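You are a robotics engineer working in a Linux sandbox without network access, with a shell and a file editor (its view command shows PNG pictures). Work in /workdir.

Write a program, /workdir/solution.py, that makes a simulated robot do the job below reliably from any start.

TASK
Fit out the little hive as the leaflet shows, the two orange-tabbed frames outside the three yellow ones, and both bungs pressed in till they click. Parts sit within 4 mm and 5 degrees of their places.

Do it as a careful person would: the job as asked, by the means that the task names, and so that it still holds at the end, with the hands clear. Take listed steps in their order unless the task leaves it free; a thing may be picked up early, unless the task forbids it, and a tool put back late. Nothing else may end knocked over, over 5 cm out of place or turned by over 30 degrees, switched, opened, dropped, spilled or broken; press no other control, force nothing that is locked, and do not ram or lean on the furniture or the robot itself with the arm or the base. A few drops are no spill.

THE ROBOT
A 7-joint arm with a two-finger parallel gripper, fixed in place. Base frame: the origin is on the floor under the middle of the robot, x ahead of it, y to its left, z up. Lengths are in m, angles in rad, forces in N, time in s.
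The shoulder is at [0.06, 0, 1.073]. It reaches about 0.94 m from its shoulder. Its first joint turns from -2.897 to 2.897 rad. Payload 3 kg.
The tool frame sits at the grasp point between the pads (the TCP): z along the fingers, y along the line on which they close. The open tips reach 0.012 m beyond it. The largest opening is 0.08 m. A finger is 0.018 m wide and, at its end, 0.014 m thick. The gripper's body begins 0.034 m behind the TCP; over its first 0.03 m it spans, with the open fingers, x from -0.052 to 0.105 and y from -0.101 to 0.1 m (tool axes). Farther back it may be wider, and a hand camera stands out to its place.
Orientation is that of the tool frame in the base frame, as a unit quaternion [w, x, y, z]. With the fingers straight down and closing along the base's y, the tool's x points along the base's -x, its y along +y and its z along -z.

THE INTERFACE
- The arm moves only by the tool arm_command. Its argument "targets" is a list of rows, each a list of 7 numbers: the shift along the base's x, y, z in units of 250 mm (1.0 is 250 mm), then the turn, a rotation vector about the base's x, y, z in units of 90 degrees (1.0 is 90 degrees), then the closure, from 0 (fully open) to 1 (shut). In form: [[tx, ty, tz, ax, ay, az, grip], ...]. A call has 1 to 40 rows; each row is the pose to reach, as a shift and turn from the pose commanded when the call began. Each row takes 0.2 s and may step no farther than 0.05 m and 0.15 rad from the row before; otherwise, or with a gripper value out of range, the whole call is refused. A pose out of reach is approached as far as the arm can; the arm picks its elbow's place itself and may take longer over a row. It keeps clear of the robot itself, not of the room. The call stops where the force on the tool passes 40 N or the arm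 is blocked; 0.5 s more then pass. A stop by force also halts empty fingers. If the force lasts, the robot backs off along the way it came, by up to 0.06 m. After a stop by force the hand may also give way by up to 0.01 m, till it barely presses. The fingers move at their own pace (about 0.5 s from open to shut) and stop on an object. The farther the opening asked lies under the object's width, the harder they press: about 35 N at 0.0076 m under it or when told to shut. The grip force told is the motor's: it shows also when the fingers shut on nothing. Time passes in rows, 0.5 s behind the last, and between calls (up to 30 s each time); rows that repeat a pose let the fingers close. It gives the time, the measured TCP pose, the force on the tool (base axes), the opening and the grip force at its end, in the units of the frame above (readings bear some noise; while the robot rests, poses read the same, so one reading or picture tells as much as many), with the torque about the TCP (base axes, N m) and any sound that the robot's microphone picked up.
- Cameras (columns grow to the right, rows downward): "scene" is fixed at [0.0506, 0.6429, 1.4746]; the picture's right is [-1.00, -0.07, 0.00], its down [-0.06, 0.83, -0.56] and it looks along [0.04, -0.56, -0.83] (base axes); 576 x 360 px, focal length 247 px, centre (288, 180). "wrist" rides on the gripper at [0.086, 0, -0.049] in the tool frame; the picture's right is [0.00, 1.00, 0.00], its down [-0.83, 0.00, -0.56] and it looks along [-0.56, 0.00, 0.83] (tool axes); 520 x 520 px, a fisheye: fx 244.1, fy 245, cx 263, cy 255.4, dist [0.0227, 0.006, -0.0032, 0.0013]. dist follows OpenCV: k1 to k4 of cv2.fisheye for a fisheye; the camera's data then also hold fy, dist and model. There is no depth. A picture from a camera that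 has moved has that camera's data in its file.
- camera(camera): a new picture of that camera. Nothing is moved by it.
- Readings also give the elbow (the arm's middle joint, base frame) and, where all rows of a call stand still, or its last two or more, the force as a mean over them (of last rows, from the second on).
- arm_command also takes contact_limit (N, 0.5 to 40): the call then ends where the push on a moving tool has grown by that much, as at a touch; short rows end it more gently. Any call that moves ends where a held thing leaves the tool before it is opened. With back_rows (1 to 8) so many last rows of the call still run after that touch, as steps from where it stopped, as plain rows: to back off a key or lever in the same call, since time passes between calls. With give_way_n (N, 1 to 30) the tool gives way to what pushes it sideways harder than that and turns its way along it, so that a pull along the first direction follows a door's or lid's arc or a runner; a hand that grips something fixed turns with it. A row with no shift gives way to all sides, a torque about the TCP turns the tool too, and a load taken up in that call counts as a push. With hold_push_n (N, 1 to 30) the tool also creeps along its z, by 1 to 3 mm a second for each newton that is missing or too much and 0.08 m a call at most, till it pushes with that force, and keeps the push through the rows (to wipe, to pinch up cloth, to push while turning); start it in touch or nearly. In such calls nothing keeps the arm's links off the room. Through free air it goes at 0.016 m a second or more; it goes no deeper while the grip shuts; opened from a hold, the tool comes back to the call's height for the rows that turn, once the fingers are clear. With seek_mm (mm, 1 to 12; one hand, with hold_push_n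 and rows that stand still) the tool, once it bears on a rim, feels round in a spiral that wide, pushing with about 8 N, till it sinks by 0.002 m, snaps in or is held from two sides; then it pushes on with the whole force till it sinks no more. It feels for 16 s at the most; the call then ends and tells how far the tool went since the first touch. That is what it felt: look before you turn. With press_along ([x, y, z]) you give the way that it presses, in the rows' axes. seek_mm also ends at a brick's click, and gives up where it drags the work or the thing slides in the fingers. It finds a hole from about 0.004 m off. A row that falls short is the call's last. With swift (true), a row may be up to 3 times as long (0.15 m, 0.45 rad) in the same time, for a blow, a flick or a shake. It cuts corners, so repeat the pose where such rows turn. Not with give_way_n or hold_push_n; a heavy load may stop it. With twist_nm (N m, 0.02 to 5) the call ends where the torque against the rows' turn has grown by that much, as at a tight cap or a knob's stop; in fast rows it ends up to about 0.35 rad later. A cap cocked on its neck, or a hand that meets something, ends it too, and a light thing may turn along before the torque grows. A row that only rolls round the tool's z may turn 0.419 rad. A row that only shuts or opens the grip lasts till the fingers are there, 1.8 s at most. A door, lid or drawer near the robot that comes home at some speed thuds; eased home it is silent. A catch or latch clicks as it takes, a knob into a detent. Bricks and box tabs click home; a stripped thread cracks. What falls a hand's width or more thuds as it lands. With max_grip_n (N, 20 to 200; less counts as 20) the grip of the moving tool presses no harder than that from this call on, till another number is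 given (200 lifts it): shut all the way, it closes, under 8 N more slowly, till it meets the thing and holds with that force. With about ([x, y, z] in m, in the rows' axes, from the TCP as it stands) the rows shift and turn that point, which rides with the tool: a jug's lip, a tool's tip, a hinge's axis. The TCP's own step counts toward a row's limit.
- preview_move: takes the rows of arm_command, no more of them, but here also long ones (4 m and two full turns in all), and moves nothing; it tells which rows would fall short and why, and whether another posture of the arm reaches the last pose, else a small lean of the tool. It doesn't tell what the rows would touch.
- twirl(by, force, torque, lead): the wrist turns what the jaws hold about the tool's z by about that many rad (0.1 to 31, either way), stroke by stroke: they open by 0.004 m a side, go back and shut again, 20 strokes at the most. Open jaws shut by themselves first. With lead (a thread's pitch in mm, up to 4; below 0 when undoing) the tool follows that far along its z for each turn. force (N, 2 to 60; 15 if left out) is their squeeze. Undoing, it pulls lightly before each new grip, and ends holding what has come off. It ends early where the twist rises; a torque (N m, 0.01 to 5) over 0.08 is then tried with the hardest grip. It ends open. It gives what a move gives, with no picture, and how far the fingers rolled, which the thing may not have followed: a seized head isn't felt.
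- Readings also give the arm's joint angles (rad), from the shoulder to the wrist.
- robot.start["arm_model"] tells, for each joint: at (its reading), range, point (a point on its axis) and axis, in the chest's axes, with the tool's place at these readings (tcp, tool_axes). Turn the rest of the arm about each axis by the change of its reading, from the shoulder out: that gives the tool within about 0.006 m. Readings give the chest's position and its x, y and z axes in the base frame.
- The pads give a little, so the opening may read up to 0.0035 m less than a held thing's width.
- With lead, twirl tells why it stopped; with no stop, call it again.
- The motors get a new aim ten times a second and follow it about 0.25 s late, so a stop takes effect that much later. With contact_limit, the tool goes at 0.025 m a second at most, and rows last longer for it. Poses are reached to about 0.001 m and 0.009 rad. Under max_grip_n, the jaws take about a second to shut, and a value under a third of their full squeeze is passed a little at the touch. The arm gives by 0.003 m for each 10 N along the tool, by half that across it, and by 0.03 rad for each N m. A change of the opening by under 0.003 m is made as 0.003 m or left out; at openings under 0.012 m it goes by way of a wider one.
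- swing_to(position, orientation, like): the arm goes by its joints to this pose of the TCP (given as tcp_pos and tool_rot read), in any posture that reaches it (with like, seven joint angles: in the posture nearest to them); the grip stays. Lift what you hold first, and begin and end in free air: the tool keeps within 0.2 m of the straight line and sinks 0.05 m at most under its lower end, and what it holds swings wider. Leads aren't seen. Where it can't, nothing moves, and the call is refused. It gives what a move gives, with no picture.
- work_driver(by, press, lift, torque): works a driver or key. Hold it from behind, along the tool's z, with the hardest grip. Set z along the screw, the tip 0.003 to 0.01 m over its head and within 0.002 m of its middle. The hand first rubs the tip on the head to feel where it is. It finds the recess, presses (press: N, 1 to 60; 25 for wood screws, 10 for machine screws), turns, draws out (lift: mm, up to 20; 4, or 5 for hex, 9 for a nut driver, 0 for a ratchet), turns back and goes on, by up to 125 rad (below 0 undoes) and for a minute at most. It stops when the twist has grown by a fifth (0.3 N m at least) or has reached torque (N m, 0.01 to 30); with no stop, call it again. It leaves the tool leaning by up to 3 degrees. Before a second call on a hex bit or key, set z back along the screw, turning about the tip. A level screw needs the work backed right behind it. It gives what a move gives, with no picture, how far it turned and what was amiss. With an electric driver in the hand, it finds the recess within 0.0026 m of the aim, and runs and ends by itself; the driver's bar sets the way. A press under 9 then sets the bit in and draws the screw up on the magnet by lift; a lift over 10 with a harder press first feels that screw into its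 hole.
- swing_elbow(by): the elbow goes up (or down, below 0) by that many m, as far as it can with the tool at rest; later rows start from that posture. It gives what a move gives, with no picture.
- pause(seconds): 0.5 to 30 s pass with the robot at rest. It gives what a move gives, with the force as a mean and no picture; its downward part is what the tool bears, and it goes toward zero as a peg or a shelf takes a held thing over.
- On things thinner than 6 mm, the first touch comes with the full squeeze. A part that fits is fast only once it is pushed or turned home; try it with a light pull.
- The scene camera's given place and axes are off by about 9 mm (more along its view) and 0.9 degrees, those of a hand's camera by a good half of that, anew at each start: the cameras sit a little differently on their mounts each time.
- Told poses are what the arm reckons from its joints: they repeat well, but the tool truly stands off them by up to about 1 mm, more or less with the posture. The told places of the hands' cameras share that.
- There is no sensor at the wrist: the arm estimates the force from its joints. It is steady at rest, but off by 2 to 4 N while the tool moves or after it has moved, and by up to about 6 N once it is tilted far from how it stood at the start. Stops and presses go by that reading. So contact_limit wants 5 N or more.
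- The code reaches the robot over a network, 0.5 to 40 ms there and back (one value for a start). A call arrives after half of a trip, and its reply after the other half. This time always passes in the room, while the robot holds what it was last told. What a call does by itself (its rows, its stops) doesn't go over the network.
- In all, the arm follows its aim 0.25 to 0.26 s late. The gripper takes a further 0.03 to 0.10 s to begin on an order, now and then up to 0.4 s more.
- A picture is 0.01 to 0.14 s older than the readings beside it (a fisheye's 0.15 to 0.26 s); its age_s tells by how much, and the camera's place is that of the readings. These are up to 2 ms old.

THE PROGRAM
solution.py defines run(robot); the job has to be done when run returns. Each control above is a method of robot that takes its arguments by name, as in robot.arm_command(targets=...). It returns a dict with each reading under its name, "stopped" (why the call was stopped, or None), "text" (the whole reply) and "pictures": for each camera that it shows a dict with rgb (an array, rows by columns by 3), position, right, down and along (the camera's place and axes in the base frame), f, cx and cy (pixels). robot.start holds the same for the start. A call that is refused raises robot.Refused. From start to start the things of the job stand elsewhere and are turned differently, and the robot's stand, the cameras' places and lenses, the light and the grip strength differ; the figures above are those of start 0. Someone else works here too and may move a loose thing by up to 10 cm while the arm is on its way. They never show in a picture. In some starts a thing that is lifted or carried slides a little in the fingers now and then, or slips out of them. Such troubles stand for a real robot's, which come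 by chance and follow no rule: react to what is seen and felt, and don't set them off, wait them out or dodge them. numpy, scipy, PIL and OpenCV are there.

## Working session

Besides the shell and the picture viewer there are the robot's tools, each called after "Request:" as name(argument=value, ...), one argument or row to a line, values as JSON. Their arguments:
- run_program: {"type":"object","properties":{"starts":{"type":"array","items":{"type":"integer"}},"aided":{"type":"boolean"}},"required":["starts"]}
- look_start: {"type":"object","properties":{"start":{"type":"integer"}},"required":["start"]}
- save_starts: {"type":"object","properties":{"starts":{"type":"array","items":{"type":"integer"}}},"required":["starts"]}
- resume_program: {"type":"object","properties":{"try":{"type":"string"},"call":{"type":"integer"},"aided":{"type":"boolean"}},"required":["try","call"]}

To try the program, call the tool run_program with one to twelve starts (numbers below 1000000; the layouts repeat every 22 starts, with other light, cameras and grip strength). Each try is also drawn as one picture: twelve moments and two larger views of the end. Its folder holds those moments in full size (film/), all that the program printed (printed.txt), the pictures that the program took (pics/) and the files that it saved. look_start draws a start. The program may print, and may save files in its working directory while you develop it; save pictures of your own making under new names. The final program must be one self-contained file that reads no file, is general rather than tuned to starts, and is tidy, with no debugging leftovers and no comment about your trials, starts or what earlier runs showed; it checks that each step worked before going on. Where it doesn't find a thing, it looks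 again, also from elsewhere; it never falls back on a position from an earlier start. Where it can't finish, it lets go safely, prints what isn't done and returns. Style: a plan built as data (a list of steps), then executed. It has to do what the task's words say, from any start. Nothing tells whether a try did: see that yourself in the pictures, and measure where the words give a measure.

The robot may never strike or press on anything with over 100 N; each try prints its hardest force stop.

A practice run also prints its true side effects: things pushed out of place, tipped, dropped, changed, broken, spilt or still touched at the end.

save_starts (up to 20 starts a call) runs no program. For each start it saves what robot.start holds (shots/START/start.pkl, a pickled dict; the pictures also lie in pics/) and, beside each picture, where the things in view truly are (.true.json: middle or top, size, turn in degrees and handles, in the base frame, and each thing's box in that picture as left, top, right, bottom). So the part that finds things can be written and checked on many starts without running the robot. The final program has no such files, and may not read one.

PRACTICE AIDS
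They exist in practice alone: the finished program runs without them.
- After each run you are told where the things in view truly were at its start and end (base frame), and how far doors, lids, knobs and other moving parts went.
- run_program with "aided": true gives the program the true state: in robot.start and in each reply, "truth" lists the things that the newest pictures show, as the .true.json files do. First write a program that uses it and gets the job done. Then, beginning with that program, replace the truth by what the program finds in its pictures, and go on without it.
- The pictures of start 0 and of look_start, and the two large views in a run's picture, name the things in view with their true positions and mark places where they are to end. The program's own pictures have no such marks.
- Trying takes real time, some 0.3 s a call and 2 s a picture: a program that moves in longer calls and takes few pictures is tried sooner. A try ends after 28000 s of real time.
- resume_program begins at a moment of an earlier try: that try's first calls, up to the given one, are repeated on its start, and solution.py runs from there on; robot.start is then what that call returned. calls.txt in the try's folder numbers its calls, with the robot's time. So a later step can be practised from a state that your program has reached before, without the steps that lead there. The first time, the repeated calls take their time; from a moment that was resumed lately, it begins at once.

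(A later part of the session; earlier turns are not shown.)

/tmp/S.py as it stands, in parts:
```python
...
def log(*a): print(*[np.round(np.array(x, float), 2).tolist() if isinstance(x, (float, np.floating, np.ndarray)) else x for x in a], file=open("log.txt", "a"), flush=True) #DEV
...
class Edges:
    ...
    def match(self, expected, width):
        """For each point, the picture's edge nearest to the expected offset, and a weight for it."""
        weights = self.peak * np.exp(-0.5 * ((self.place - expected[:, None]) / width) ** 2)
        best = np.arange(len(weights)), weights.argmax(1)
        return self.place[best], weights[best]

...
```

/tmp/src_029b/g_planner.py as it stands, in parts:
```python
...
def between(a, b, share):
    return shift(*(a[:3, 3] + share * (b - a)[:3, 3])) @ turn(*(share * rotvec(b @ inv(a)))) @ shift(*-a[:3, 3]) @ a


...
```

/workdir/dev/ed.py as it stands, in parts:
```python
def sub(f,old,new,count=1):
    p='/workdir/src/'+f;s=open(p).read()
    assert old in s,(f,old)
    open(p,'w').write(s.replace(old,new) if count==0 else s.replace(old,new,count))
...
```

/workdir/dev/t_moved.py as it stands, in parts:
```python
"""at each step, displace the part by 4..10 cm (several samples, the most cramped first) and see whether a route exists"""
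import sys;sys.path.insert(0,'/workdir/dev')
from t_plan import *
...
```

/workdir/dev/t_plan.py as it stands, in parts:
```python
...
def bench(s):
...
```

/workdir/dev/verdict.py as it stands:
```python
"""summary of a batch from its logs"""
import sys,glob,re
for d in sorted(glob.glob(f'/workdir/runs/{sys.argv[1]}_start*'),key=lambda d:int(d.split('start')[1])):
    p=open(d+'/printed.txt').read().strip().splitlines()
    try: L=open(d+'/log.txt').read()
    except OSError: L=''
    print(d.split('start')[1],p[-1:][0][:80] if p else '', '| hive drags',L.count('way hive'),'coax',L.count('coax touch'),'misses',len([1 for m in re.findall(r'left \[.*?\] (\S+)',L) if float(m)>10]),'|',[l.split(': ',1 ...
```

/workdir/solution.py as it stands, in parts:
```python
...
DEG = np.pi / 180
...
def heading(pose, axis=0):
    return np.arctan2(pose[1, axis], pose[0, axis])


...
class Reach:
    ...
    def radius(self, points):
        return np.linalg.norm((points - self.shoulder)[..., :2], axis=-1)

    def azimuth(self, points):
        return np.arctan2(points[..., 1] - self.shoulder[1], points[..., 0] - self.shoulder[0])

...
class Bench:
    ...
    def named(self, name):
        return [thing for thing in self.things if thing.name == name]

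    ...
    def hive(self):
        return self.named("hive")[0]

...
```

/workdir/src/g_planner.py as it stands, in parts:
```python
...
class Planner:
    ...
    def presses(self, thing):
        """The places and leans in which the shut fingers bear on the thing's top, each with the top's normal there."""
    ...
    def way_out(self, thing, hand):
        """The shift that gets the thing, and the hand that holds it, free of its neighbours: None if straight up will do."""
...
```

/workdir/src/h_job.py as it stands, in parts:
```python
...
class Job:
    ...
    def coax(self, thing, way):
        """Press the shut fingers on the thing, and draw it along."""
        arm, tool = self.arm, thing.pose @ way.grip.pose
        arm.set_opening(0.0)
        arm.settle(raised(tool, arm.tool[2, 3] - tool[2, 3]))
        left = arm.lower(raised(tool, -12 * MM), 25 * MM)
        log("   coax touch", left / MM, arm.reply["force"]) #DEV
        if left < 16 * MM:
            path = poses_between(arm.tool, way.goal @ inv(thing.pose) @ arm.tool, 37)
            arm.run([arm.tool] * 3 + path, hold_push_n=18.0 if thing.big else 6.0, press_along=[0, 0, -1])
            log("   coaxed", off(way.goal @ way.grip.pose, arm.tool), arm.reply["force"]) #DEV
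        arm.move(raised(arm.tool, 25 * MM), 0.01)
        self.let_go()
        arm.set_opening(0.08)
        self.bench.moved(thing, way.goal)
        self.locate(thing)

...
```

```bash
cd /workdir; cat src/e_arm.py; ls runs/036_start75 runs/036_start75/film; cat runs/037_start75/log.txt | cut -c1-200 | head -60
```

```text
# ---------------------------------------------------------------- the arm

DOWN = turn(y=np.pi)


class Trouble(Exception):
    """Something did not go as meant; the message says what."""


def raised(pose, by):
    return shift(z=by) @ pose


def lean_and_yaw(tool):
    """The tool's orientation as a turn about the vertical, followed by a lean (a rotation vector)."""
    axis = np.cross((0, 0, -1), tool[:3, 2])
    lean = unit(axis) * np.arctan2(np.linalg.norm(axis), -tool[2, 2])
    return lean, heading(turn(*-lean) @ tool @ DOWN)


class Reach:
    """The arm's geometry: tells which poses of the tool it reaches with room to spare."""

    def __init__(self, start):
        model, chest = start["arm_model"], np.array(start["chest position"])
        self.zero = np.array(model["at"])
        self.points, self.axes = np.array(model["point"]) + chest, unit(np.array(model["axis"]))
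        self.tcp = np.array(model["tcp"]) + chest
        self.turned = Rotation.from_matrix(np.array(model["tool_axes"]).T).as_matrix()
        self.low, self.high = (np.array(model["range"]) + (0.12, -0.12)).T
        self.low[3] = 0.68
        self.shoulder = self.points[0]

    def radius(self, points):
        return np.linalg.norm((points - self.shoulder)[..., :2], axis=-1)

    def azimuth(self, points):
        return np.arctan2(points[..., 1] - self.shoulder[1], points[..., 0] - self.shoulder[0])

    def _forward(self, joints):
        turned, moved = np.eye(3)[None], np.zeros((1, 3))
        points, axes = np.zeros((2, len(joints), 7, 3))
        for i, (point, axis, angle) in enumerate(zip(self.points, self.axes, (joints - self.zero).T)):
            points[:, i], axes[:, i] = turned @ point + moved, turned @ axis
            turned = turned @ Rotation.from_rotvec(angle[:, None] * axis).as_matrix()
            moved = points[:, i] - turned @ point
        return turned @ self.tcp + moved, turned @ self.turned, points, axes

    def wrists(self, joints):
        return self._forward(joints)[2][:, 5]

    def solve(self, tools):
        """Joint angles for each pose, with the elbow up, and whether they reach it."""
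        tools = np.array(tools).reshape(-1, 4, 4)
        joints = np.tile([0, 0.5, 0, 1.7, 0, 0.9, 0], (len(tools), 1))
        joints[:, 0] = self.azimuth(tools[:, :3, 3] - 0.2 * tools[:, :3, 2])
        joints[:, 6] = joints[:, 0] - [lean_and_yaw(tool)[1] for tool in tools]
        for step in range(24):
            tcp, turned, points, axes = self._forward(joints)
            twist = Rotation.from_matrix(tools[:, :3, :3] @ turned.transpose(0, 2, 1)).as_rotvec()
            miss = np.c_[tools[:, :3, 3] - tcp, 0.3 * twist]
            jacobian = np.concatenate([np.cross(axes, tcp[:, None] - points), 0.3 * axes], 2)
            square = jacobian.transpose(0, 2, 1) @ jacobian + 2e-4 * np.eye(6)
            change = (jacobian @ np.linalg.solve(square, miss[..., None]))[..., 0]
            joints += change / np.maximum(1, np.abs(change).max(1, keepdims=True) / 0.4)
            joints[:, 2] *= 0.8 if step < 14 else 1
            joints[:, :6] = np.clip(joints[:, :6], self.low[:6], self.high[:6])
        middle = (self.low[6] + self.high[6]) / 2
        joints[:, 6] = middle + wrap(joints[:, 6] - middle)
        return joints, (np.abs(miss).max(1) < 0.7 * MM) & (np.abs(joints[:, 6] - middle) < self.high[6] - middle)


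class Arm:
    """Moves the tool through poses of the base frame."""

    def __init__(self, robot):
        self.robot, self.reach = robot, Reach(robot.start)
        self.asked, self.clicked = 0.08, False
        self._note(robot.start)

    def _note(self, reply):
        self.reply = reply
        w, *xyz = reply["tool_rot"]
        self.tool = shift(*reply["tcp_pos"])
        self.tool[:3, :3] = Rotation.from_quat([*xyz, w]).as_matrix()
        self.opening, self.joints = reply["gripper_width"], np.array(reply["joint angles"])
        self.clicked |= any(line.startswith("heard") and ("snap" in line or "click" in line)
                            for line in reply.get("text", "").splitlines())

    def run(self, poses, **options):
        """Go through the poses, one each row.  False if something stopped the arm."""
        for first in range(0, len(poses), 40):
            start = poses[first - 1] if first else self.tool
            rows = [[*((pose - start)[:3, 3] / 0.25), *(rotvec(pose @ inv(start)) / (np.pi / 2)), 1 - self.asked / 0.08]
                    for pose in poses[first:first + 40]]
            try:
                self._note(self.robot.arm_command(targets=np.round(rows, 5).tolist(), **options))
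            except self.robot.Refused as refusal:
                raise Trouble(f"a move was refused: {refusal}") from refusal
            if self.reply["stopped"] or "heard" in self.reply["text"]: log("   stop:", self.reply["stopped"], [l for l in self.reply["text"].splitlines() if "heard" in l], self.reply["force"], self.reply["wrist_torque"]) #DEV
            if self.reply["stopped"]:
                return False
        return True

    def line(self, start, goal, step, spin=None):
        """Poses on the way to the goal, eased at both ends."""
        (lean_a, yaw_a), (lean_b, yaw_b) = lean_and_yaw(start), lean_and_yaw(goal)
        spin = wrap(yaw_b - yaw_a) if spin is None else spin + wrap(yaw_b - yaw_a - spin)
        way = (goal - start)[:3, 3]
        angle = abs(spin) + np.linalg.norm(lean_b - lean_a)
        count = int(1.25 * max(np.linalg.norm(way) / step, angle / min(0.14, 4.5 * step))) + 1
        speeds = np.clip(np.minimum(np.arange(count) + 1, count - np.arange(count)) / (0.2 * count + 1), 0, 1)
        return [shift(*(start[:3, 3] + t * way)) @ turn(*(lean_a + t * (lean_b - lean_a))) @ turn(z=yaw_a + t * spin) @ DOWN
                for t in np.cumsum(speeds) / speeds.sum()]

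    def spin_to(self, goal):
        """How far the tool turns about the vertical on its way to the goal, given the wrist's range."""
        swing = self.reach.azimuth(goal[:3, 3]) - self.reach.azimuth(self.tool[:3, 3])
        return swing - (self.reach.solve([goal])[0][0, 6] - self.joints[6])

    def move(self, goal, step=0.03, rest=0):
        return self.run(self.line(self.tool, goal, step) + [goal] * rest)

    def travel(self, goal, level, load, step):
        """Up, across and down to the goal.  On the way across, the load (points of the tool's frame) is above the level."""
        spin = self.spin_to(goal)
        hang = max(-(load @ pose[2, :3]).min() for pose in [self.tool, *self.line(self.tool, goal, 0.1, spin)])
        up, over = (raised(pose, max(0, level + hang - pose[2, 3])) for pose in (self.tool, goal))
        return self.run(self.line(self.tool, up, step) + self.line(up, over, step, spin)
                        + self.line(over, goal, step) + [goal] * 2)

    def swing(self, goal):
        """Go by the joints, into the posture that Reach plans with, if the robot will."""
        *xyz, w = Rotation.from_matrix(goal[:3, :3]).as_quat().tolist()
        try:
            self._note(self.robot.swing_to(position=goal[:3, 3].tolist(), orientation=[w, *xyz],
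                                           like=self.reach.solve([goal])[0][0].tolist()))
        except self.robot.Refused as refusal:
            print(f"No swing: {refusal}")

    def settle(self, goal):
        """Go to a pose close by, exactly."""
        for _ in range(2):
            distance, angle = apart(self.tool, goal)
            if distance < 0.3 * MM and angle < 0.2 * DEG:
                break
            if not self.move(goal, 0.01, rest=1):
                return False
        return True

    def feel(self, goal, limit=7.0, step=4 * MM):
        """Go straight to the goal, but stop at a touch.  Returns the distance left."""
        way = (goal - self.tool)[:3, 3]
        self.run(poses_between(self.tool, goal, int(np.linalg.norm(way) / step) + 2)[1:], contact_limit=limit)
        return max(0.0, (goal - self.tool)[:3, 3] @ unit(way))

    def lower(self, goal, gently):
        """Feel down to a goal below, the last stretch slowly.  Returns the height left."""
        above = raised(goal, gently)
        if self.tool[2, 3] < above[2, 3] + 5 * MM or self.feel(above, 8.0, 4.5 * MM) < 2 * MM:
            self.feel(goal, 7.0, 2 * MM)
        return self.tool[2, 3] - goal[2, 3]

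    def press(self):
        """Push straight down till it clicks."""
        for force in (27.0, 33.0):
            if not self.clicked:
                short = self.feel(raised(self.tool, -24 * MM), force, 1.5 * MM)
                if not self.reply["stopped"]:
                    self.run([raised(self.tool, short)])

    def set_opening(self, opening):
        self.asked = min(opening, 0.08)
        self.run([self.tool] * 4)


runs/036_start75:
calls.txt
film
film.png
log.txt
pics
printed.txt
solution.py
state0.pkl

runs/036_start75/film:
00_0s.png
01_69s.png
02_121s.png
03_180s.png
04_252s.png
05_350s.png
06_488s.png
07_679s.png
08_961s.png
09_1123s.png
10_1317s.png
11_1496s.png
== roof on top 757.3
  way roof False True 35.53 35.53 21.71 37.71 [580.0, 580.0, 739.74] 0.0 True
   confirm roof 0.08 0.0 [6.5, -4.0, 0.0, 0.0, 0.0, 0.2]
   confirm roof 0.14 0.02 [2.2, 9.5, 0.0, 0.0, 0.0, 1.4]
   search roof [689.17, 689.1, 688.19, 688.13, 679.4, 678.9, 309.61, 301.3] [[729.0, 685.0, 776.0]]
   seen roof 0.71 0.91 [728.49, 685.45, 776.74] 0.0
   search roof [669.67, 669.36, 669.27, 669.15, 669.13, 669.1, 668.85, 379.38] [[729.0, 686.0, 776.0]]
   seen roof 0.73 0.91 [728.7, 685.61, 776.74] 0.0
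  way roof False True 40.0 40.0 0.0 16.0 [716.54, 616.67, 739.74] 0.0 False
   confirm roof 0.79 0.88 [-0.5, -0.3, -0.0, -0.0, -0.0, 0.1]
   stop: stopped in row 13: the force on the tool changed by as much as was asked; the commanded pose now lies on the row's line, as far along as the tool got [] [-0.8, -3.2, 2.1] [0.28, 0.14, 0.28]
   coax touch 3.65 [-0.8, -3.2, 2.1]
   coaxed [-24.4, -11.6, 35.1, 1.1, 1.5, 0.1] [4.2, 14.7, 17.9]
   confirm roof 0.12 0.0 [-10.0, -2.1, -0.0, -0.0, -0.0, 2.1]
   search roof [670.66, 670.24, 670.14, 670.13, 670.04, 669.83, 648.77, 648.74] [[733.0, 685.0, 777.0]]
   seen roof 0.72 0.93 [732.93, 684.96, 776.74] 0.0
   search roof [651.54, 651.25, 650.69, 650.56, 650.28, 649.85, 649.75, 297.36] [[733.0, 685.0, 776.0]]
   seen roof 0.74 0.95 [733.08, 685.05, 776.74] 0.0
  way roof False True 55.0 55.0 0.0 16.0 [720.92, 616.11, 739.74] 0.0 False
   confirm roof 0.64 0.91 [0.4, 2.2, 0.0, 0.0, 0.0, -0.1]
   stop: stopped in row 13: the force on the tool changed by as much as was asked; the commanded pose now lies on the row's line, as far along as the tool got [] [0.5, -3.6, 1.9] [0.0, 0.14, 0.19]
   coax touch 3.75 [0.5, -3.6, 1.9]
   coaxed [10.1, 8.2, 4.7, -0.3, 1.9, 1.1] [3.3, 7.0, 18.1]
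   confirm roof 0.19 0.22 [-3.8, -3.9, -0.0, 0.0, 0.0, -1.0]
   search roof [670.01, 669.92, 669.13, 668.45, 668.27, 646.43, 645.87, 252.87] [[733.0, 684.0, 776.0]]
   seen roof 0.74 0.94 [732.5, 683.55, 776.74] 0.0
   search roof [644.95, 644.95, 644.87, 644.85, 644.72, 642.78, 642.77, 358.91] [[732.0, 684.0, 776.0]]
   seen roof 0.72 0.95 [731.69, 683.31, 776.74] 0.0
  way roof False True 40.0 40.0 0.0 16.0 [719.54, 614.37, 739.74] 0.0 False
   confirm roof 0.79 0.86 [-0.7, -0.8, -0.0, -0.0, 0.0, -0.1]
   coax touch 3.83 [-1.1, -3.9, 6.1]
   coaxed [-24.4, -9.3, 35.9, 1.1, 1.3, 0.1] [4.1, 12.7, 18.1]
   confirm roof 0.11 0.0 [2.1, 0.6, 0.0, 0.0, -0.0, 2.6]
   search roof [665.05, 664.03, 663.92, 663.75, 663.67, 662.97, 650.37, 650.19] [[736.0, 682.0, 776.0]]
   seen roof 0.71 0.93 [735.4, 682.07, 776.74] 0.0
   search roof [638.56, 638.31, 637.92, 637.79, 637.35, 634.46, 634.4, 298.56] [[736.0, 682.0, 776.0]]
   seen roof 0.74 0.94 [735.85, 682.07, 776.74] 0.0
  way roof False True 55.0 55.0 0.0 16.0 [723.7, 613.13, 739.74] 0.0 False
   confirm roof 0.63 0.92 [0.6, 1.7, 0.0, 0.0, -0.0, -0.0]
   coax touch 3.55 [1.3, -3.6, 5.8]
   coaxed [10.1, 7.4, 4.5, -0.1, 1.9, 1.3] [2.8, 6.1, 18.4]
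   confirm roof 0.19 0.2 [-6.3, -4.6, -0.0, 0.0, -0.0, -1.4]
   search roof [674.06, 674.0, 673.49, 673.17, 672.96, 672.94, 594.75, 263.79] [[736.0, 682.0, 777.0]]
   seen roof 0.75 0.94 [735.59, 682.03, 776.74] 0.0
   search roof [634.3, 634.13, 633.71, 633.59, 633.57, 633.39, 251.0, 250.92] [[736.0, 682.0, 776.0]]
   seen roof 0.72 0.94 [735.16, 682.09, 776.74] 0.0
  way roof False True 40.0 40.0 0.0 16.0 [723.01, 613.15, 739.74] 0.0 False
   confirm roof 0.8 0.88 [-1.0, -0.9, 0.0, 0.0, -0.0, 0.0]
   stop: stopped in row 13: the force on the tool changed by as much as was asked; the commanded pose now lies on the row's line, as far along as the tool got [] [-0.2, -3.6, 2.3] [0.28, 0.1, 0.16]
   coax touch 4.03 [-0.2, -3.6, 2.3]
   coaxed [-24.6, -8.3, 35.9, 0.7, 1.2, 0.2] [6.7, 12.6, 17.4]
   confirm roof 0.12 0.0 [0.8, -1.5, -0.0, 0.0, -0.0, 2.9]
   search roof [664.78, 664.58, 664.05, 663.84, 662.28, 648.61, 565.6, 296.24] [[738.0, 681.0, 776.0]]
   seen roof 0.72 0.94 [737.91, 680.43, 776.74] 0.0
   search roof [629.26, 628.92, 628.9, 628.72, 628.43, 628.05, 243.76, 243.27] [[738.0, 680.0, 776.0]]
   seen roof 0.74 0.96 [738.26, 680.57, 776.74] 0.0
  way roof False True 55.0 55.0 0.0 16.0 [726.1, 611.63, 739.74] 0.0 False
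   confirm roof 0.65 0.91 [0.3, 1.6, 0.0, 0.0, 0.0, -0.2]
   coax touch 3.75 [0.9, -4.8, 6.2]
   coaxed [9.8, 8.9, 4.3, -0.5, 1.8, 1.5] [2.3, 6.7, 18.7]
```

```bash
cd /workdir; awk '/def presses/,/def way_out/' runs/036_start75/solution.py; grep -n "hold_push_n" runs/036_start75/solution.py; cat dev/ed.py
```

```text
    def presses(self, thing):
        """The places and leans in which the shut fingers bear on the thing's top: the nearer to its middle the better."""
        back, points, size = inv(thing.pose), apply(thing.pose, thing.shape.face), thing.shape.radius
        highest = [points[near, 2].max() for near in cKDTree(points[:, :2]).query_ball_point(points[:, :2], 14 * MM)]
        tops = np.c_[points[:, :2], highest][points[:, 2] > np.array(highest) - (4.5 if thing.big else 1.5) * MM]
        cells = np.unique(np.round(tops[:, :2] / max(15 * MM, size / 4)), axis=0, return_inverse=True)[1]
        tops = [some[np.linalg.norm(some - some.mean(0), axis=1).argmin()]
                for some in (tops[cells == cell] for cell in range(cells.max() + 1))]
        hands = [grounded(FINGER, turn(z=yaw * DEG) @ turn(y=lean * DEG) @ DOWN @ shift(z=-FINGER.high[2]), 2 * MM)
                 for yaw in range(0, 360, 20) for lean in (0, -20, 20, -40, 40, -55)]
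        return [Grip(back @ shift(*top) @ hand, 0.0, np.linalg.norm((top - thing.middle)[:2]) / size, square=False)
                for top in tops for hand in hands]

    def coaxing(self, thing):
        """For want of a grip: the way to draw the thing toward more room and into reach, with the fingers pressed on it."""
        bench, shape = self.bench, thing.shape
        if bench.over_table([(shape, thing.pose)]) > 20 * MM:
            return None
        tall = np.vstack([apply(pose, other.face) for other, pose in bench.others(thing)])
        tall = cKDTree(tall[tall[:, 2] > bench.table + 40 * MM, :2])

        def merit(pose):
            corners = apply(pose, shape.corners)
            room = np.minimum(tall.query(corners[:, :2])[0], 0.1).mean()
            return room - 0.5 * max(abs(self.reach.radius(corners.mean(0)) - 0.6) - 0.1, 0)

        overhang = max(bench.overhang(shape, thing.pose), 10 * MM)
        spots = [shift(far * np.cos(angle), far * np.sin(angle)) @ thing.pose
                 for far in (0.025, 0.045, 0.07) for angle in np.arange(18) * 20 * DEG]
        spots = [spot for spot in spots if bench.overhang(shape, spot) < overhang and self.slides(thing, spot)]
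        presses = self.presses(thing)
        ways = (self.dragging(thing, spot, presses) for spot in sorted(spots, key=merit, reverse=True)[:6])
        return next(filter(None, ways), None)

    def way_out(self, thing, hand):
2061:            arm.run([arm.tool] * 3 + path, hold_push_n=12.0 if thing.big else 6.0, press_along=[0, 0, -1])
def sub(f,old,new,count=1):
    p='/workdir/src/'+f;s=open(p).read()
    assert old in s,(f,old)
    open(p,'w').write(s.replace(old,new) if count==0 else s.replace(old,new,count))
def between(f,a,b,new):
    p='/workdir/src/'+f;s=open(p).read()
    i=s.index(a);j=s.index(b,i) if b else len(s)
    open(p,'w').write(s[:i]+new+s[j:])
```

```bash
cd /workdir; cat > /tmp/e.py <<'E'
import sys;sys.path.insert(0,'/workdir/dev')
from ed import *
import re
s=open('/workdir/runs/036_start75/solution.py').read()
new=s[s.index('    def presses('):s.index('    def way_out(')]
between('g_planner.py','    def presses(','    def way_out(',new)
sub('h_job.py','hold_push_n=18.0','hold_push_n=12.0')
E
python3 /tmp/e.py; python3 dev/build.py; cat dev/t_moved.py; cat > /tmp/r.py <<'E'
import sys;sys.path.insert(0,'/workdir/dev')
from t_moved import *
for n in range(22):
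    b=bench(n);r=b.named('roof')[0];c=b.named('crown board')[0]
    az=b.arm.reach.azimuth(r.middle)
    print(n,'roof r %.3f  ridge vs radial %.0f'%(b.arm.reach.radius(r.middle),(heading(r.pose)-az)/DEG%180),'crown %.3f'%b.arm.reach.radius(c.middle),'hive %.3f'%b.arm.reach.radius(b.hive.middle), 'max other %.3f'%max(b.arm.reach.radius(t.middle) for t in b.things if t.name not in('roof','crown board','hive','rack')))
E
python3 /tmp/r.py
```

```text
2250 lines
"""at each step, displace the part by 4..10 cm (several samples, the most cramped first) and see whether a route exists"""
import sys;sys.path.insert(0,'/workdir/dev')
from t_plan import *
S.log=lambda *a:None
def route(b,n,only=None):
    P=Planner(b);st=PLAN[n];todo=PLAN[n:];o=''
    for k in range(6):
        w=P.hive_move(todo if st.covers else todo[:1],todo)
        if w: d,a=apart(b.hive.pose,w.goal);o+=f'HIVE {d/MM:.0f}mm {a/DEG:.0f}deg ';b.moved(b.hive,w.rest);continue
        th=only or [t for t in b.named(st.part) if not t.fitted][0]
        w=P.next_move(th,st)
        if not w:
            t0=time.time();w=P.coaxing(th)
            if not w: return o+'STUCK',False
            o+=f'COAX({time.time()-t0:.0f}s)'
        tag=f'{lean_of(th.pose@w.grip.pose)/DEG:.0f}>{lean_of(w.goal@w.grip.pose)/DEG:.0f}'+('' if w.grip in th.kind.grips else 'odd')
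        if w.final: th.pose=b.named(st.base)[0].pose@st.seat;th.fitted=True;return o+tag,True
        o+=f'[{tag} {apart(th.pose,w.goal)[0]/MM:.0f}] ';th.pose=w.rest
    return o+'LOOP',False
def clone(b):
    c=copy.copy(b);c.things=[Thing(t.name,t.pose.copy(),t.fitted) for t in b.things];return c
if __name__=='__main__':
  seed=int(sys.argv[2]) if len(sys.argv)>2 else 0
  for s in eval(sys.argv[1]):
    b=bench(s);rng=np.random.default_rng(s+100*seed);t0=time.time()
    for n,st in enumerate(PLAN):
        if n>=6:
            w=Planner(b).hive_move(PLAN[n:] if st.covers else PLAN[n:n+1],PLAN[n:])
            if w: b.moved(b.hive,w.rest)
            th=[t for t in b.named(st.part) if not t.fitted][0];c=[]
            for _ in range(200):
                a=rng.uniform(0,7);T=shift(*(rng.uniform(.04,.1)*np.array([np.cos(a),np.sin(a),0])))@th.pose
                room=clearance([(th.shape,T)],b.others(th))
                if room>3*MM and b.overhang(th.shape,T)<30*MM and b.arm.reach.radius(T[:3,3])<max(.8,b.arm.reach.radius(th.pose[:3,3])):
                    c.append((min(gap((th.shape,T),o,.06) for o in b.others(th) if o[0].high[2]>.045 or o[1][2,3]>.8),T))
                if len(c)==6: break
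            if c:
                g,T=min(c,key=lambda p:p[0]);bb=clone(b);t=bb.things[b.things.index(th)];t.pose=T;t1=time.time()
                near=min((x for x in b.things if x is not th),key=lambda x:gap((th.shape,T),(x.shape,x.pose),.06)).name
                keep=clone(bb);o,ok=route(bb,n,t)
                print(f'{s:2d} {st.part:12s} gap {g/MM:2.0f} {near:12s} {o} ({time.time()-t1:.0f}s)',flush=True)
                if not ok: pickle.dump(([(x.name,x.pose,x.fitted) for x in keep.things],n,b.things.index(th)),open(f'/tmp/stuck_{s}_{n}_{seed}.pkl','wb'))
        o,ok=route(b,n) if n>=6 else ('',False)
        if not ok:
            th=[t for t in b.named(st.part) if not t.fitted][0]
            if n<6:
                w=Planner(b).hive_move(PLAN[n:n+1],PLAN[n:])
                if w: b.moved(b.hive,w.rest)
            th.pose=b.named(st.base)[0].pose@st.seat;th.fitted=True
0 roof r 0.883  ridge vs radial 49 crown 0.749 hive 0.742 max other 0.711
1 roof r 0.826  ridge vs radial 54 crown 0.707 hive 0.688 max other 0.675
2 roof r 0.889  ridge vs radial 45 crown 0.739 hive 0.733 max other 0.786
3 roof r 0.819  ridge vs radial 56 crown 0.683 hive 0.701 max other 0.739
4 roof r 0.850  ridge vs radial 64 crown 0.660 hive 0.637 max other 0.675
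5 roof r 0.904  ridge vs radial 40 crown 0.748 hive 0.686 max other 0.653
6 roof r 0.820  ridge vs radial 37 crown 0.738 hive 0.651 max other 0.675
7 roof r 0.851  ridge vs radial 46 crown 0.688 hive 0.702 max other 0.662
8 roof r 0.857  ridge vs radial 48 crown 0.615 hive 0.755 max other 0.872
9 roof r 0.895  ridge vs radial 58 crown 0.723 hive 0.723 max other 0.653
10 roof r 0.854  ridge vs radial 59 crown 0.699 hive 0.668 max other 0.662
11 roof r 0.901  ridge vs radial 53 crown 0.835 hive 0.783 max other 0.827
12 roof r 0.869  ridge vs radial 48 crown 0.766 hive 0.753 max other 0.711
13 roof r 0.750  ridge vs radial 157 crown 0.801 hive 0.637 max other 0.675
14 roof r 0.896  ridge vs radial 49 crown 0.754 hive 0.756 max other 0.771
15 roof r 0.842  ridge vs radial 40 crown 0.637 hive 0.671 max other 0.675
16 roof r 0.866  ridge vs radial 65 crown 0.712 hive 0.649 max other 0.750
17 roof r 0.900  ridge vs radial 67 crown 0.689 hive 0.717 max other 0.723
18 roof r 0.902  ridge vs radial 46 crown 0.743 hive 0.699 max other 0.653
19 roof r 0.842  ridge vs radial 55 crown 0.716 hive 0.619 max other 0.662
20 roof r 0.903  ridge vs radial 32 crown 0.821 hive 0.606 max other 0.729
21 roof r 0.833  ridge vs radial 46 crown 0.732 hive 0.641 max other 0.603
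```

```bash
cd /workdir; for r in 024 025 029 035; do for d in runs/${r}_start*; do grep -h -B1 -A3 "confirm .* 0\.[0-3][0-9]* " $d/log.txt 2>/dev/null | grep -A0 "search" | awk -v d=$d '{print d, $2, $3}' | sort -u | head -3; done; done 2>/dev/null | head -70; ls runs | head -40
```

```text
002_start1
004_start4
005_start4
006_start4
007_start4
008_start4
009_start0
009_start1
009_start10
009_start11
009_start2
009_start3
009_start5
009_start6
009_start7
009_start8
009_start9
010_start4
011_start0
012_start1
012_start11
012_start12
012_start16
012_start20
012_start21
012_start7
012_start8
013_start4
014_start4
015_start0
015_start2
015_start3
015_start4
016_start1
016_start10
016_start11
016_start12
016_start13
016_start2
016_start3
```

```bash
cd /workdir; cat > /tmp/w.py <<'E'
import glob,re,pickle,numpy as np,os
for d in sorted(glob.glob('/workdir/runs/0[123]*_start*')):
    if not os.path.exists(d+'/log.txt') or not os.path.exists(d+'/state0.pkl'): continue
    L=open(d+'/log.txt').read().splitlines()
    for i,l in enumerate(L):
        if l.startswith('  way') :
            nxt=[]
            for m in L[i+1:i+14]:
                if m.startswith('  way') or m.startswith('==') or 'grip' in m or 'TROUBLE' in m: break
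                nxt.append(m)
            seen=[m for m in nxt if m.strip().startswith('seen')]
            if seen:
                name=re.match(r'  way (.*?) (True|False)',l).group(1)
                print(d.split('/')[-1],name,seen[-1].strip())
E
python3 /tmp/w.py
```

```text
022_start13 orange frame seen orange frame 0.64 0.79 [616.64, 38.31, 794.69] 140.51
022_start2 feeder seen feeder 0.61 0.93 [593.05, -138.0, 766.19] 0.0
022_start21 crown board seen crown board 0.74 0.83 [623.12, 297.67, 880.74] 4.21
022_start21 crown board seen crown board 0.78 0.84 [623.31, 297.4, 880.58] 4.12
022_start7 yellow frame seen yellow frame 0.84 0.82 [822.86, 35.56, 749.61] 87.6
026_start56 bung seen bung 0.62 0.97 [629.4, 235.15, 751.85] 0.0
036_start75 roof seen roof 0.73 0.93 [728.79, 685.6, 776.74] 0.0
036_start75 roof seen roof 0.74 0.95 [728.51, 685.5, 776.74] 0.0
036_start75 roof seen roof 0.73 0.94 [727.22, 684.05, 776.74] 0.0
036_start75 roof seen roof 0.75 0.91 [726.8, 683.35, 776.74] 0.0
036_start75 roof seen roof 0.76 0.93 [724.3, 681.09, 776.74] 0.0
036_start75 roof seen roof 0.73 0.93 [709.94, 677.01, 776.74] 0.0
036_start75 roof seen roof 0.74 0.93 [700.57, 668.09, 776.74] 0.0
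037_start75 roof seen roof 0.73 0.91 [728.7, 685.61, 776.74] 0.0
037_start75 roof seen roof 0.74 0.95 [733.08, 685.05, 776.74] 0.0
037_start75 roof seen roof 0.72 0.95 [731.69, 683.31, 776.74] 0.0
037_start75 roof seen roof 0.74 0.94 [735.85, 682.07, 776.74] 0.0
037_start75 roof seen roof 0.72 0.94 [735.16, 682.09, 776.74] 0.0
037_start75 roof seen roof 0.74 0.96 [738.26, 680.57, 776.74] 0.0
037_start75 roof seen roof 0.72 0.95 [737.42, 680.16, 776.74] 0.0
037_start75 roof seen roof 0.74 0.94 [740.56, 680.52, 776.74] 0.0
037_start75 roof seen roof 0.73 0.95 [743.43, 679.73, 776.74] 0.0
037_start75 roof seen roof 0.72 0.94 [742.98, 679.54, 776.74] 0.0
037_start75 roof seen roof 0.72 0.95 [742.64, 679.69, 776.74] 0.0
037_start75 roof seen roof 0.72 0.95 [742.7, 679.62, 776.74] 0.0
037_start75 roof seen roof 0.72 0.95 [742.96, 679.77, 776.74] 0.0
037_start75 roof seen roof 0.73 0.95 [743.39, 679.71, 776.74] 0.0
```

```bash
cd /workdir; ls runs/035_start75 runs/029_start63; tail -12 runs/035_start75/log.txt | cut -c1-170; cat runs/035_start75/printed.txt; tail -5 runs/035_start75/calls.txt
```

```text
runs/029_start63:
calls.txt
film
film.png
log.txt
pics
printed.txt
solution.py
state0.pkl
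state1.pkl
state10.pkl
state11.pkl
state12.pkl
state2.pkl
state3.pkl
state4.pkl
state5.pkl
state6.pkl
state7.pkl
state8.pkl
state9.pkl

runs/035_start75:
calls.txt
film
film.png
log.txt
pics
printed.txt
solution.py
state0.pkl
state1.pkl
state10.pkl
state11.pkl
state12.pkl
state2.pkl
state3.pkl
state4.pkl
state5.pkl
state6.pkl
state7.pkl
state8.pkl
state9.pkl
   grip 20.5 19.9 [0.2, -0.3, -1.0, -0.6, -0.3, 0.3]
   stop: stopped in row 9: the held thing left the tool; the commanded pose is now the measured one [] [-0.6, -1.7, 0.6] [-0.03, 0.07, -0.18]
   dragged [94.4, -43.9, -14.7, 18.1, 29.1, 46.8] [-0.6, -1.7, 0.6] 19.0
   confirm roof 0.7 0.82 [-0.0, 1.9, -0.0, -0.0, -0.0, -5.0]
  way roof False True 29.39 29.39 20.42 36.42 [580.0, 580.0, 739.74] 0.0 True
   confirm roof 0.84 0.62 [0.2, 1.5, -0.0, -0.0, -0.0, -0.1]
   lengthwise [-136.0, -116.0, -113.0, -110.0, -100.0, -106.0, -80.0, -75.0, -84.0, -76.0, -75.0, -72.0, -96.0] 62.18
  TROUBLE the roof is no longer where it was
   search roof [659.99, 659.57, 659.04, 659.02, 653.26, 651.83, 193.75, 189.32] [[729.0, 685.0, 776.0]]
   seen roof 0.74 0.95 [728.69, 685.51, 776.74] 0.0
   search roof [643.88, 643.8, 643.72, 643.58, 643.48, 642.23, 201.66, 187.17] [[729.0, 686.0, 776.0]]
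   seen roof 0.72 0.95 [727.95, 685.48, 776.74] 0.0
roof on top: the roof is no longer where it was
Stopped: there is no way to bring the roof to its place.
Not done: roof on top.
361 745.3 s camera
362 757.3 s camera
363 757.3 s camera
364 759.5 s arm_command
365 760.7 s arm_command
```

```bash
cd /workdir; for r in 022 023 024 025 029 035; do python3 dev/verdict.py $r; done 2>/dev/null | cut -c1-260
```

```text
0 The hive is fitted out. | hive drags 0 coax 0 misses 0 | ['forced drop', 'forced drop', 'forced drop', 'the hand met something on its way to the', 'the hand met something on its way to the']
1 The hive is fitted out. | hive drags 1 coax 0 misses 0 | ['forced drop', 'forced drop', 'forced drop', 'the float has shifted too far in the fin', 'the hand met something on its way to the', 'the hand met something on its way to the', 'the hand met something
2 Not done: roof on top. | hive drags 1 coax 0 misses 0 | ['forced drop', 'GAVE UP orange frame in slot 5 there is ', 'forced drop', 'the fingers missed the crown board', 'the fingers missed the crown board', 'the fingers missed the crown board', 'the fingers 
3 The hive is fitted out. | hive drags 0 coax 0 misses 0 | ['forced drop', 'forced drop', 'forced drop']
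4 Not done: feeder behind the grid; float in the feeder; gate in front of the entr | hive drags 0 coax 0 misses 0 | ['forced drop', 'GAVE UP orange frame in slot 5 there is ', 'forced drop', 'it found no way there; nothing moved', 'GAVE UP grid beside the fram
7 Not done: yellow frame in slot 4; grid beside the frames; feeder behind the grid | hive drags 0 coax 0 misses 0 | ['forced drop', 'GAVE UP orange frame in slot 5 there is ', 'forced drop', 'the yellow frame does not go in', 'it found no way there; nothing mo
8 The hive is fitted out. | hive drags 0 coax 0 misses 0 | ['forced drop', 'stopped in row 6: the held thing left th', 'stopped in row 5: the held thing left th', 'the fingers missed the feeder', 'stopped in row 5: the held thing left th', 'forced drop', 'forc
10 The hive is fitted out. | hive drags 0 coax 0 misses 0 | ['stopped in row 4: the held thing left th', 'forced drop', 'forced drop', 'forced drop', 'it found no way there; nothing moved', 'the hive is not to be seen', 'it found no way there; nothing moved', 
13 The hive is fitted out. | hive drags 0 coax 0 misses 0 | ['forced drop', 'it found no way there; nothing moved', 'GAVE UP orange frame in slot 1 the orang', 'forced drop', 'forced drop']
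21 The hive is fitted out. | hive drags 2 coax 0 misses 0 | ['forced drop', 'forced drop', 'forced drop', 'the crown board does not go in', 'the fingers missed the bung']
42 The hive is fitted out. | hive drags 0 coax 0 misses 0 | ['the fingers missed the bung']
43 The hive is fitted out. | hive drags 1 coax 0 misses 0 | []
44 The hive is fitted out. | hive drags 0 coax 0 misses 0 | ['stopped in row 9: the held thing left th', 'the hand met something on its way to the', 'the hand met something on its way to the']
45 The hive is fitted out. | hive drags 1 coax 0 misses 0 | ['the float does not go in']
46 The hive is fitted out. | hive drags 0 coax 0 misses 0 | []
47 The hive is fitted out. | hive drags 0 coax 0 misses 0 | ['stopped in row 4: the held thing left th', 'the crown board does not go in']
48 The hive is fitted out. | hive drags 0 coax 0 misses 0 | ['the crown board does not go in']
49 The hive is fitted out. | hive drags 0 coax 0 misses 0 | []
50 The hive is fitted out. | hive drags 0 coax 0 misses 0 | []
51 The hive is fitted out. | hive drags 0 coax 0 misses 0 | ['stopped in row 4: the held thing left th', 'stopped in row 4: the held thing left th']
52 The hive is fitted out. | hive drags 0 coax 0 misses 0 | ['stopped in row 12: the held thing left t', 'stopped in row 8: the held thing left th']
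53 The hive is fitted out. | hive drags 0 coax 0 misses 0 | ['the fingers missed the float']
54 The hive is fitted out. | hive drags 0 coax 0 misses 0 | []
55 Not done: gate in front of the entrance; crown board on the hive; first bung pre | hive drags 2 coax 0 misses 0 | ['stopped in row 7: the held thing left th', 'it found no way there; nothing moved', 'the hive is not to be seen.']
56 Not done: second bung pressed in; roof on top. | hive drags 1 coax 0 misses 0 | ['stopped in row 5: the held thing left th', 'the fingers missed the bung', 'there is no way to bring the bung to its']
57 The hive is fitted out. | hive drags 0 coax 0 misses 0 | []
58 The hive is fitted out. | hive drags 0 coax 0 misses 0 | []
59 The hive is fitted out. | hive drags 0 coax 0 misses 2 | ['the roof does not go in', 'it found no way there; nothing moved', 'the held thing left the tool; the comman']
60 The hive is fitted out. | hive drags 0 coax 0 misses 0 | ['the fingers missed the float']
61 The hive is fitted out. | hive drags 0 coax 0 misses 0 | []
62  | hive drags 0 coax 0 misses 0 | []
63 The hive is fitted out. | hive drags 0 coax 0 misses 0 | ['the fingers missed the float']
64 The hive is fitted out. | hive drags 0 coax 0 misses 0 | []
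65 Not done: gate in front of the entrance; crown board on the hive; first bung pre | hive drags 1 coax 0 misses 3 | ['stopped in row 6: the held thing left th', 'there is no way to bring the gate to its']
66 The hive is fitted out. | hive drags 0 coax 0 misses 1 | []
67 The hive is fitted out. | hive drags 1 coax 0 misses 0 | []
68 The hive is fitted out. | hive drags 0 coax 0 misses 0 | []
69 The hive is fitted out. | hive drags 1 coax 0 misses 0 | ['stopped in row 4: the held thing left th', 'the gate slipped out of the fingers']
70 The hive is fitted out. | hive drags 0 coax 0 misses 1 | []
71 The hive is fitted out. | hive drags 0 coax 0 misses 0 | []
72 The hive is fitted out. | hive drags 0 coax 0 misses 0 | []
73 The hive is fitted out. | hive drags 0 coax 0 misses 0 | ['it found no way there; nothing moved', 'the fingers missed the roof']
74 The hive is fitted out. | hive drags 0 coax 0 misses 0 | []
75 Not done: roof on top. | hive drags 0 coax 0 misses 0 | ['the roof is no longer where it was', 'there is no way to bring the roof to its']
76 The hive is fitted out. | hive drags 0 coax 0 misses 3 | ['stopped in row 4: the held thing left th', 'stopped in row 7: the held thing left th', 'stopped in row 4: the held thing left th']
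77 The hive is fitted out. | hive drags 2 coax 0 misses 1 | ['stopped in row 4: the held thing left th']
78 The hive is fitted out. | hive drags 1 coax 0 misses 0 | ['the crown board has shifted too far in t']
79 The hive is fitted out. | hive drags 0 coax 0 misses 5 | ['stopped in row 12: the held thing left t']
80 The hive is fitted out. | hive drags 0 coax 0 misses 0 | []
```

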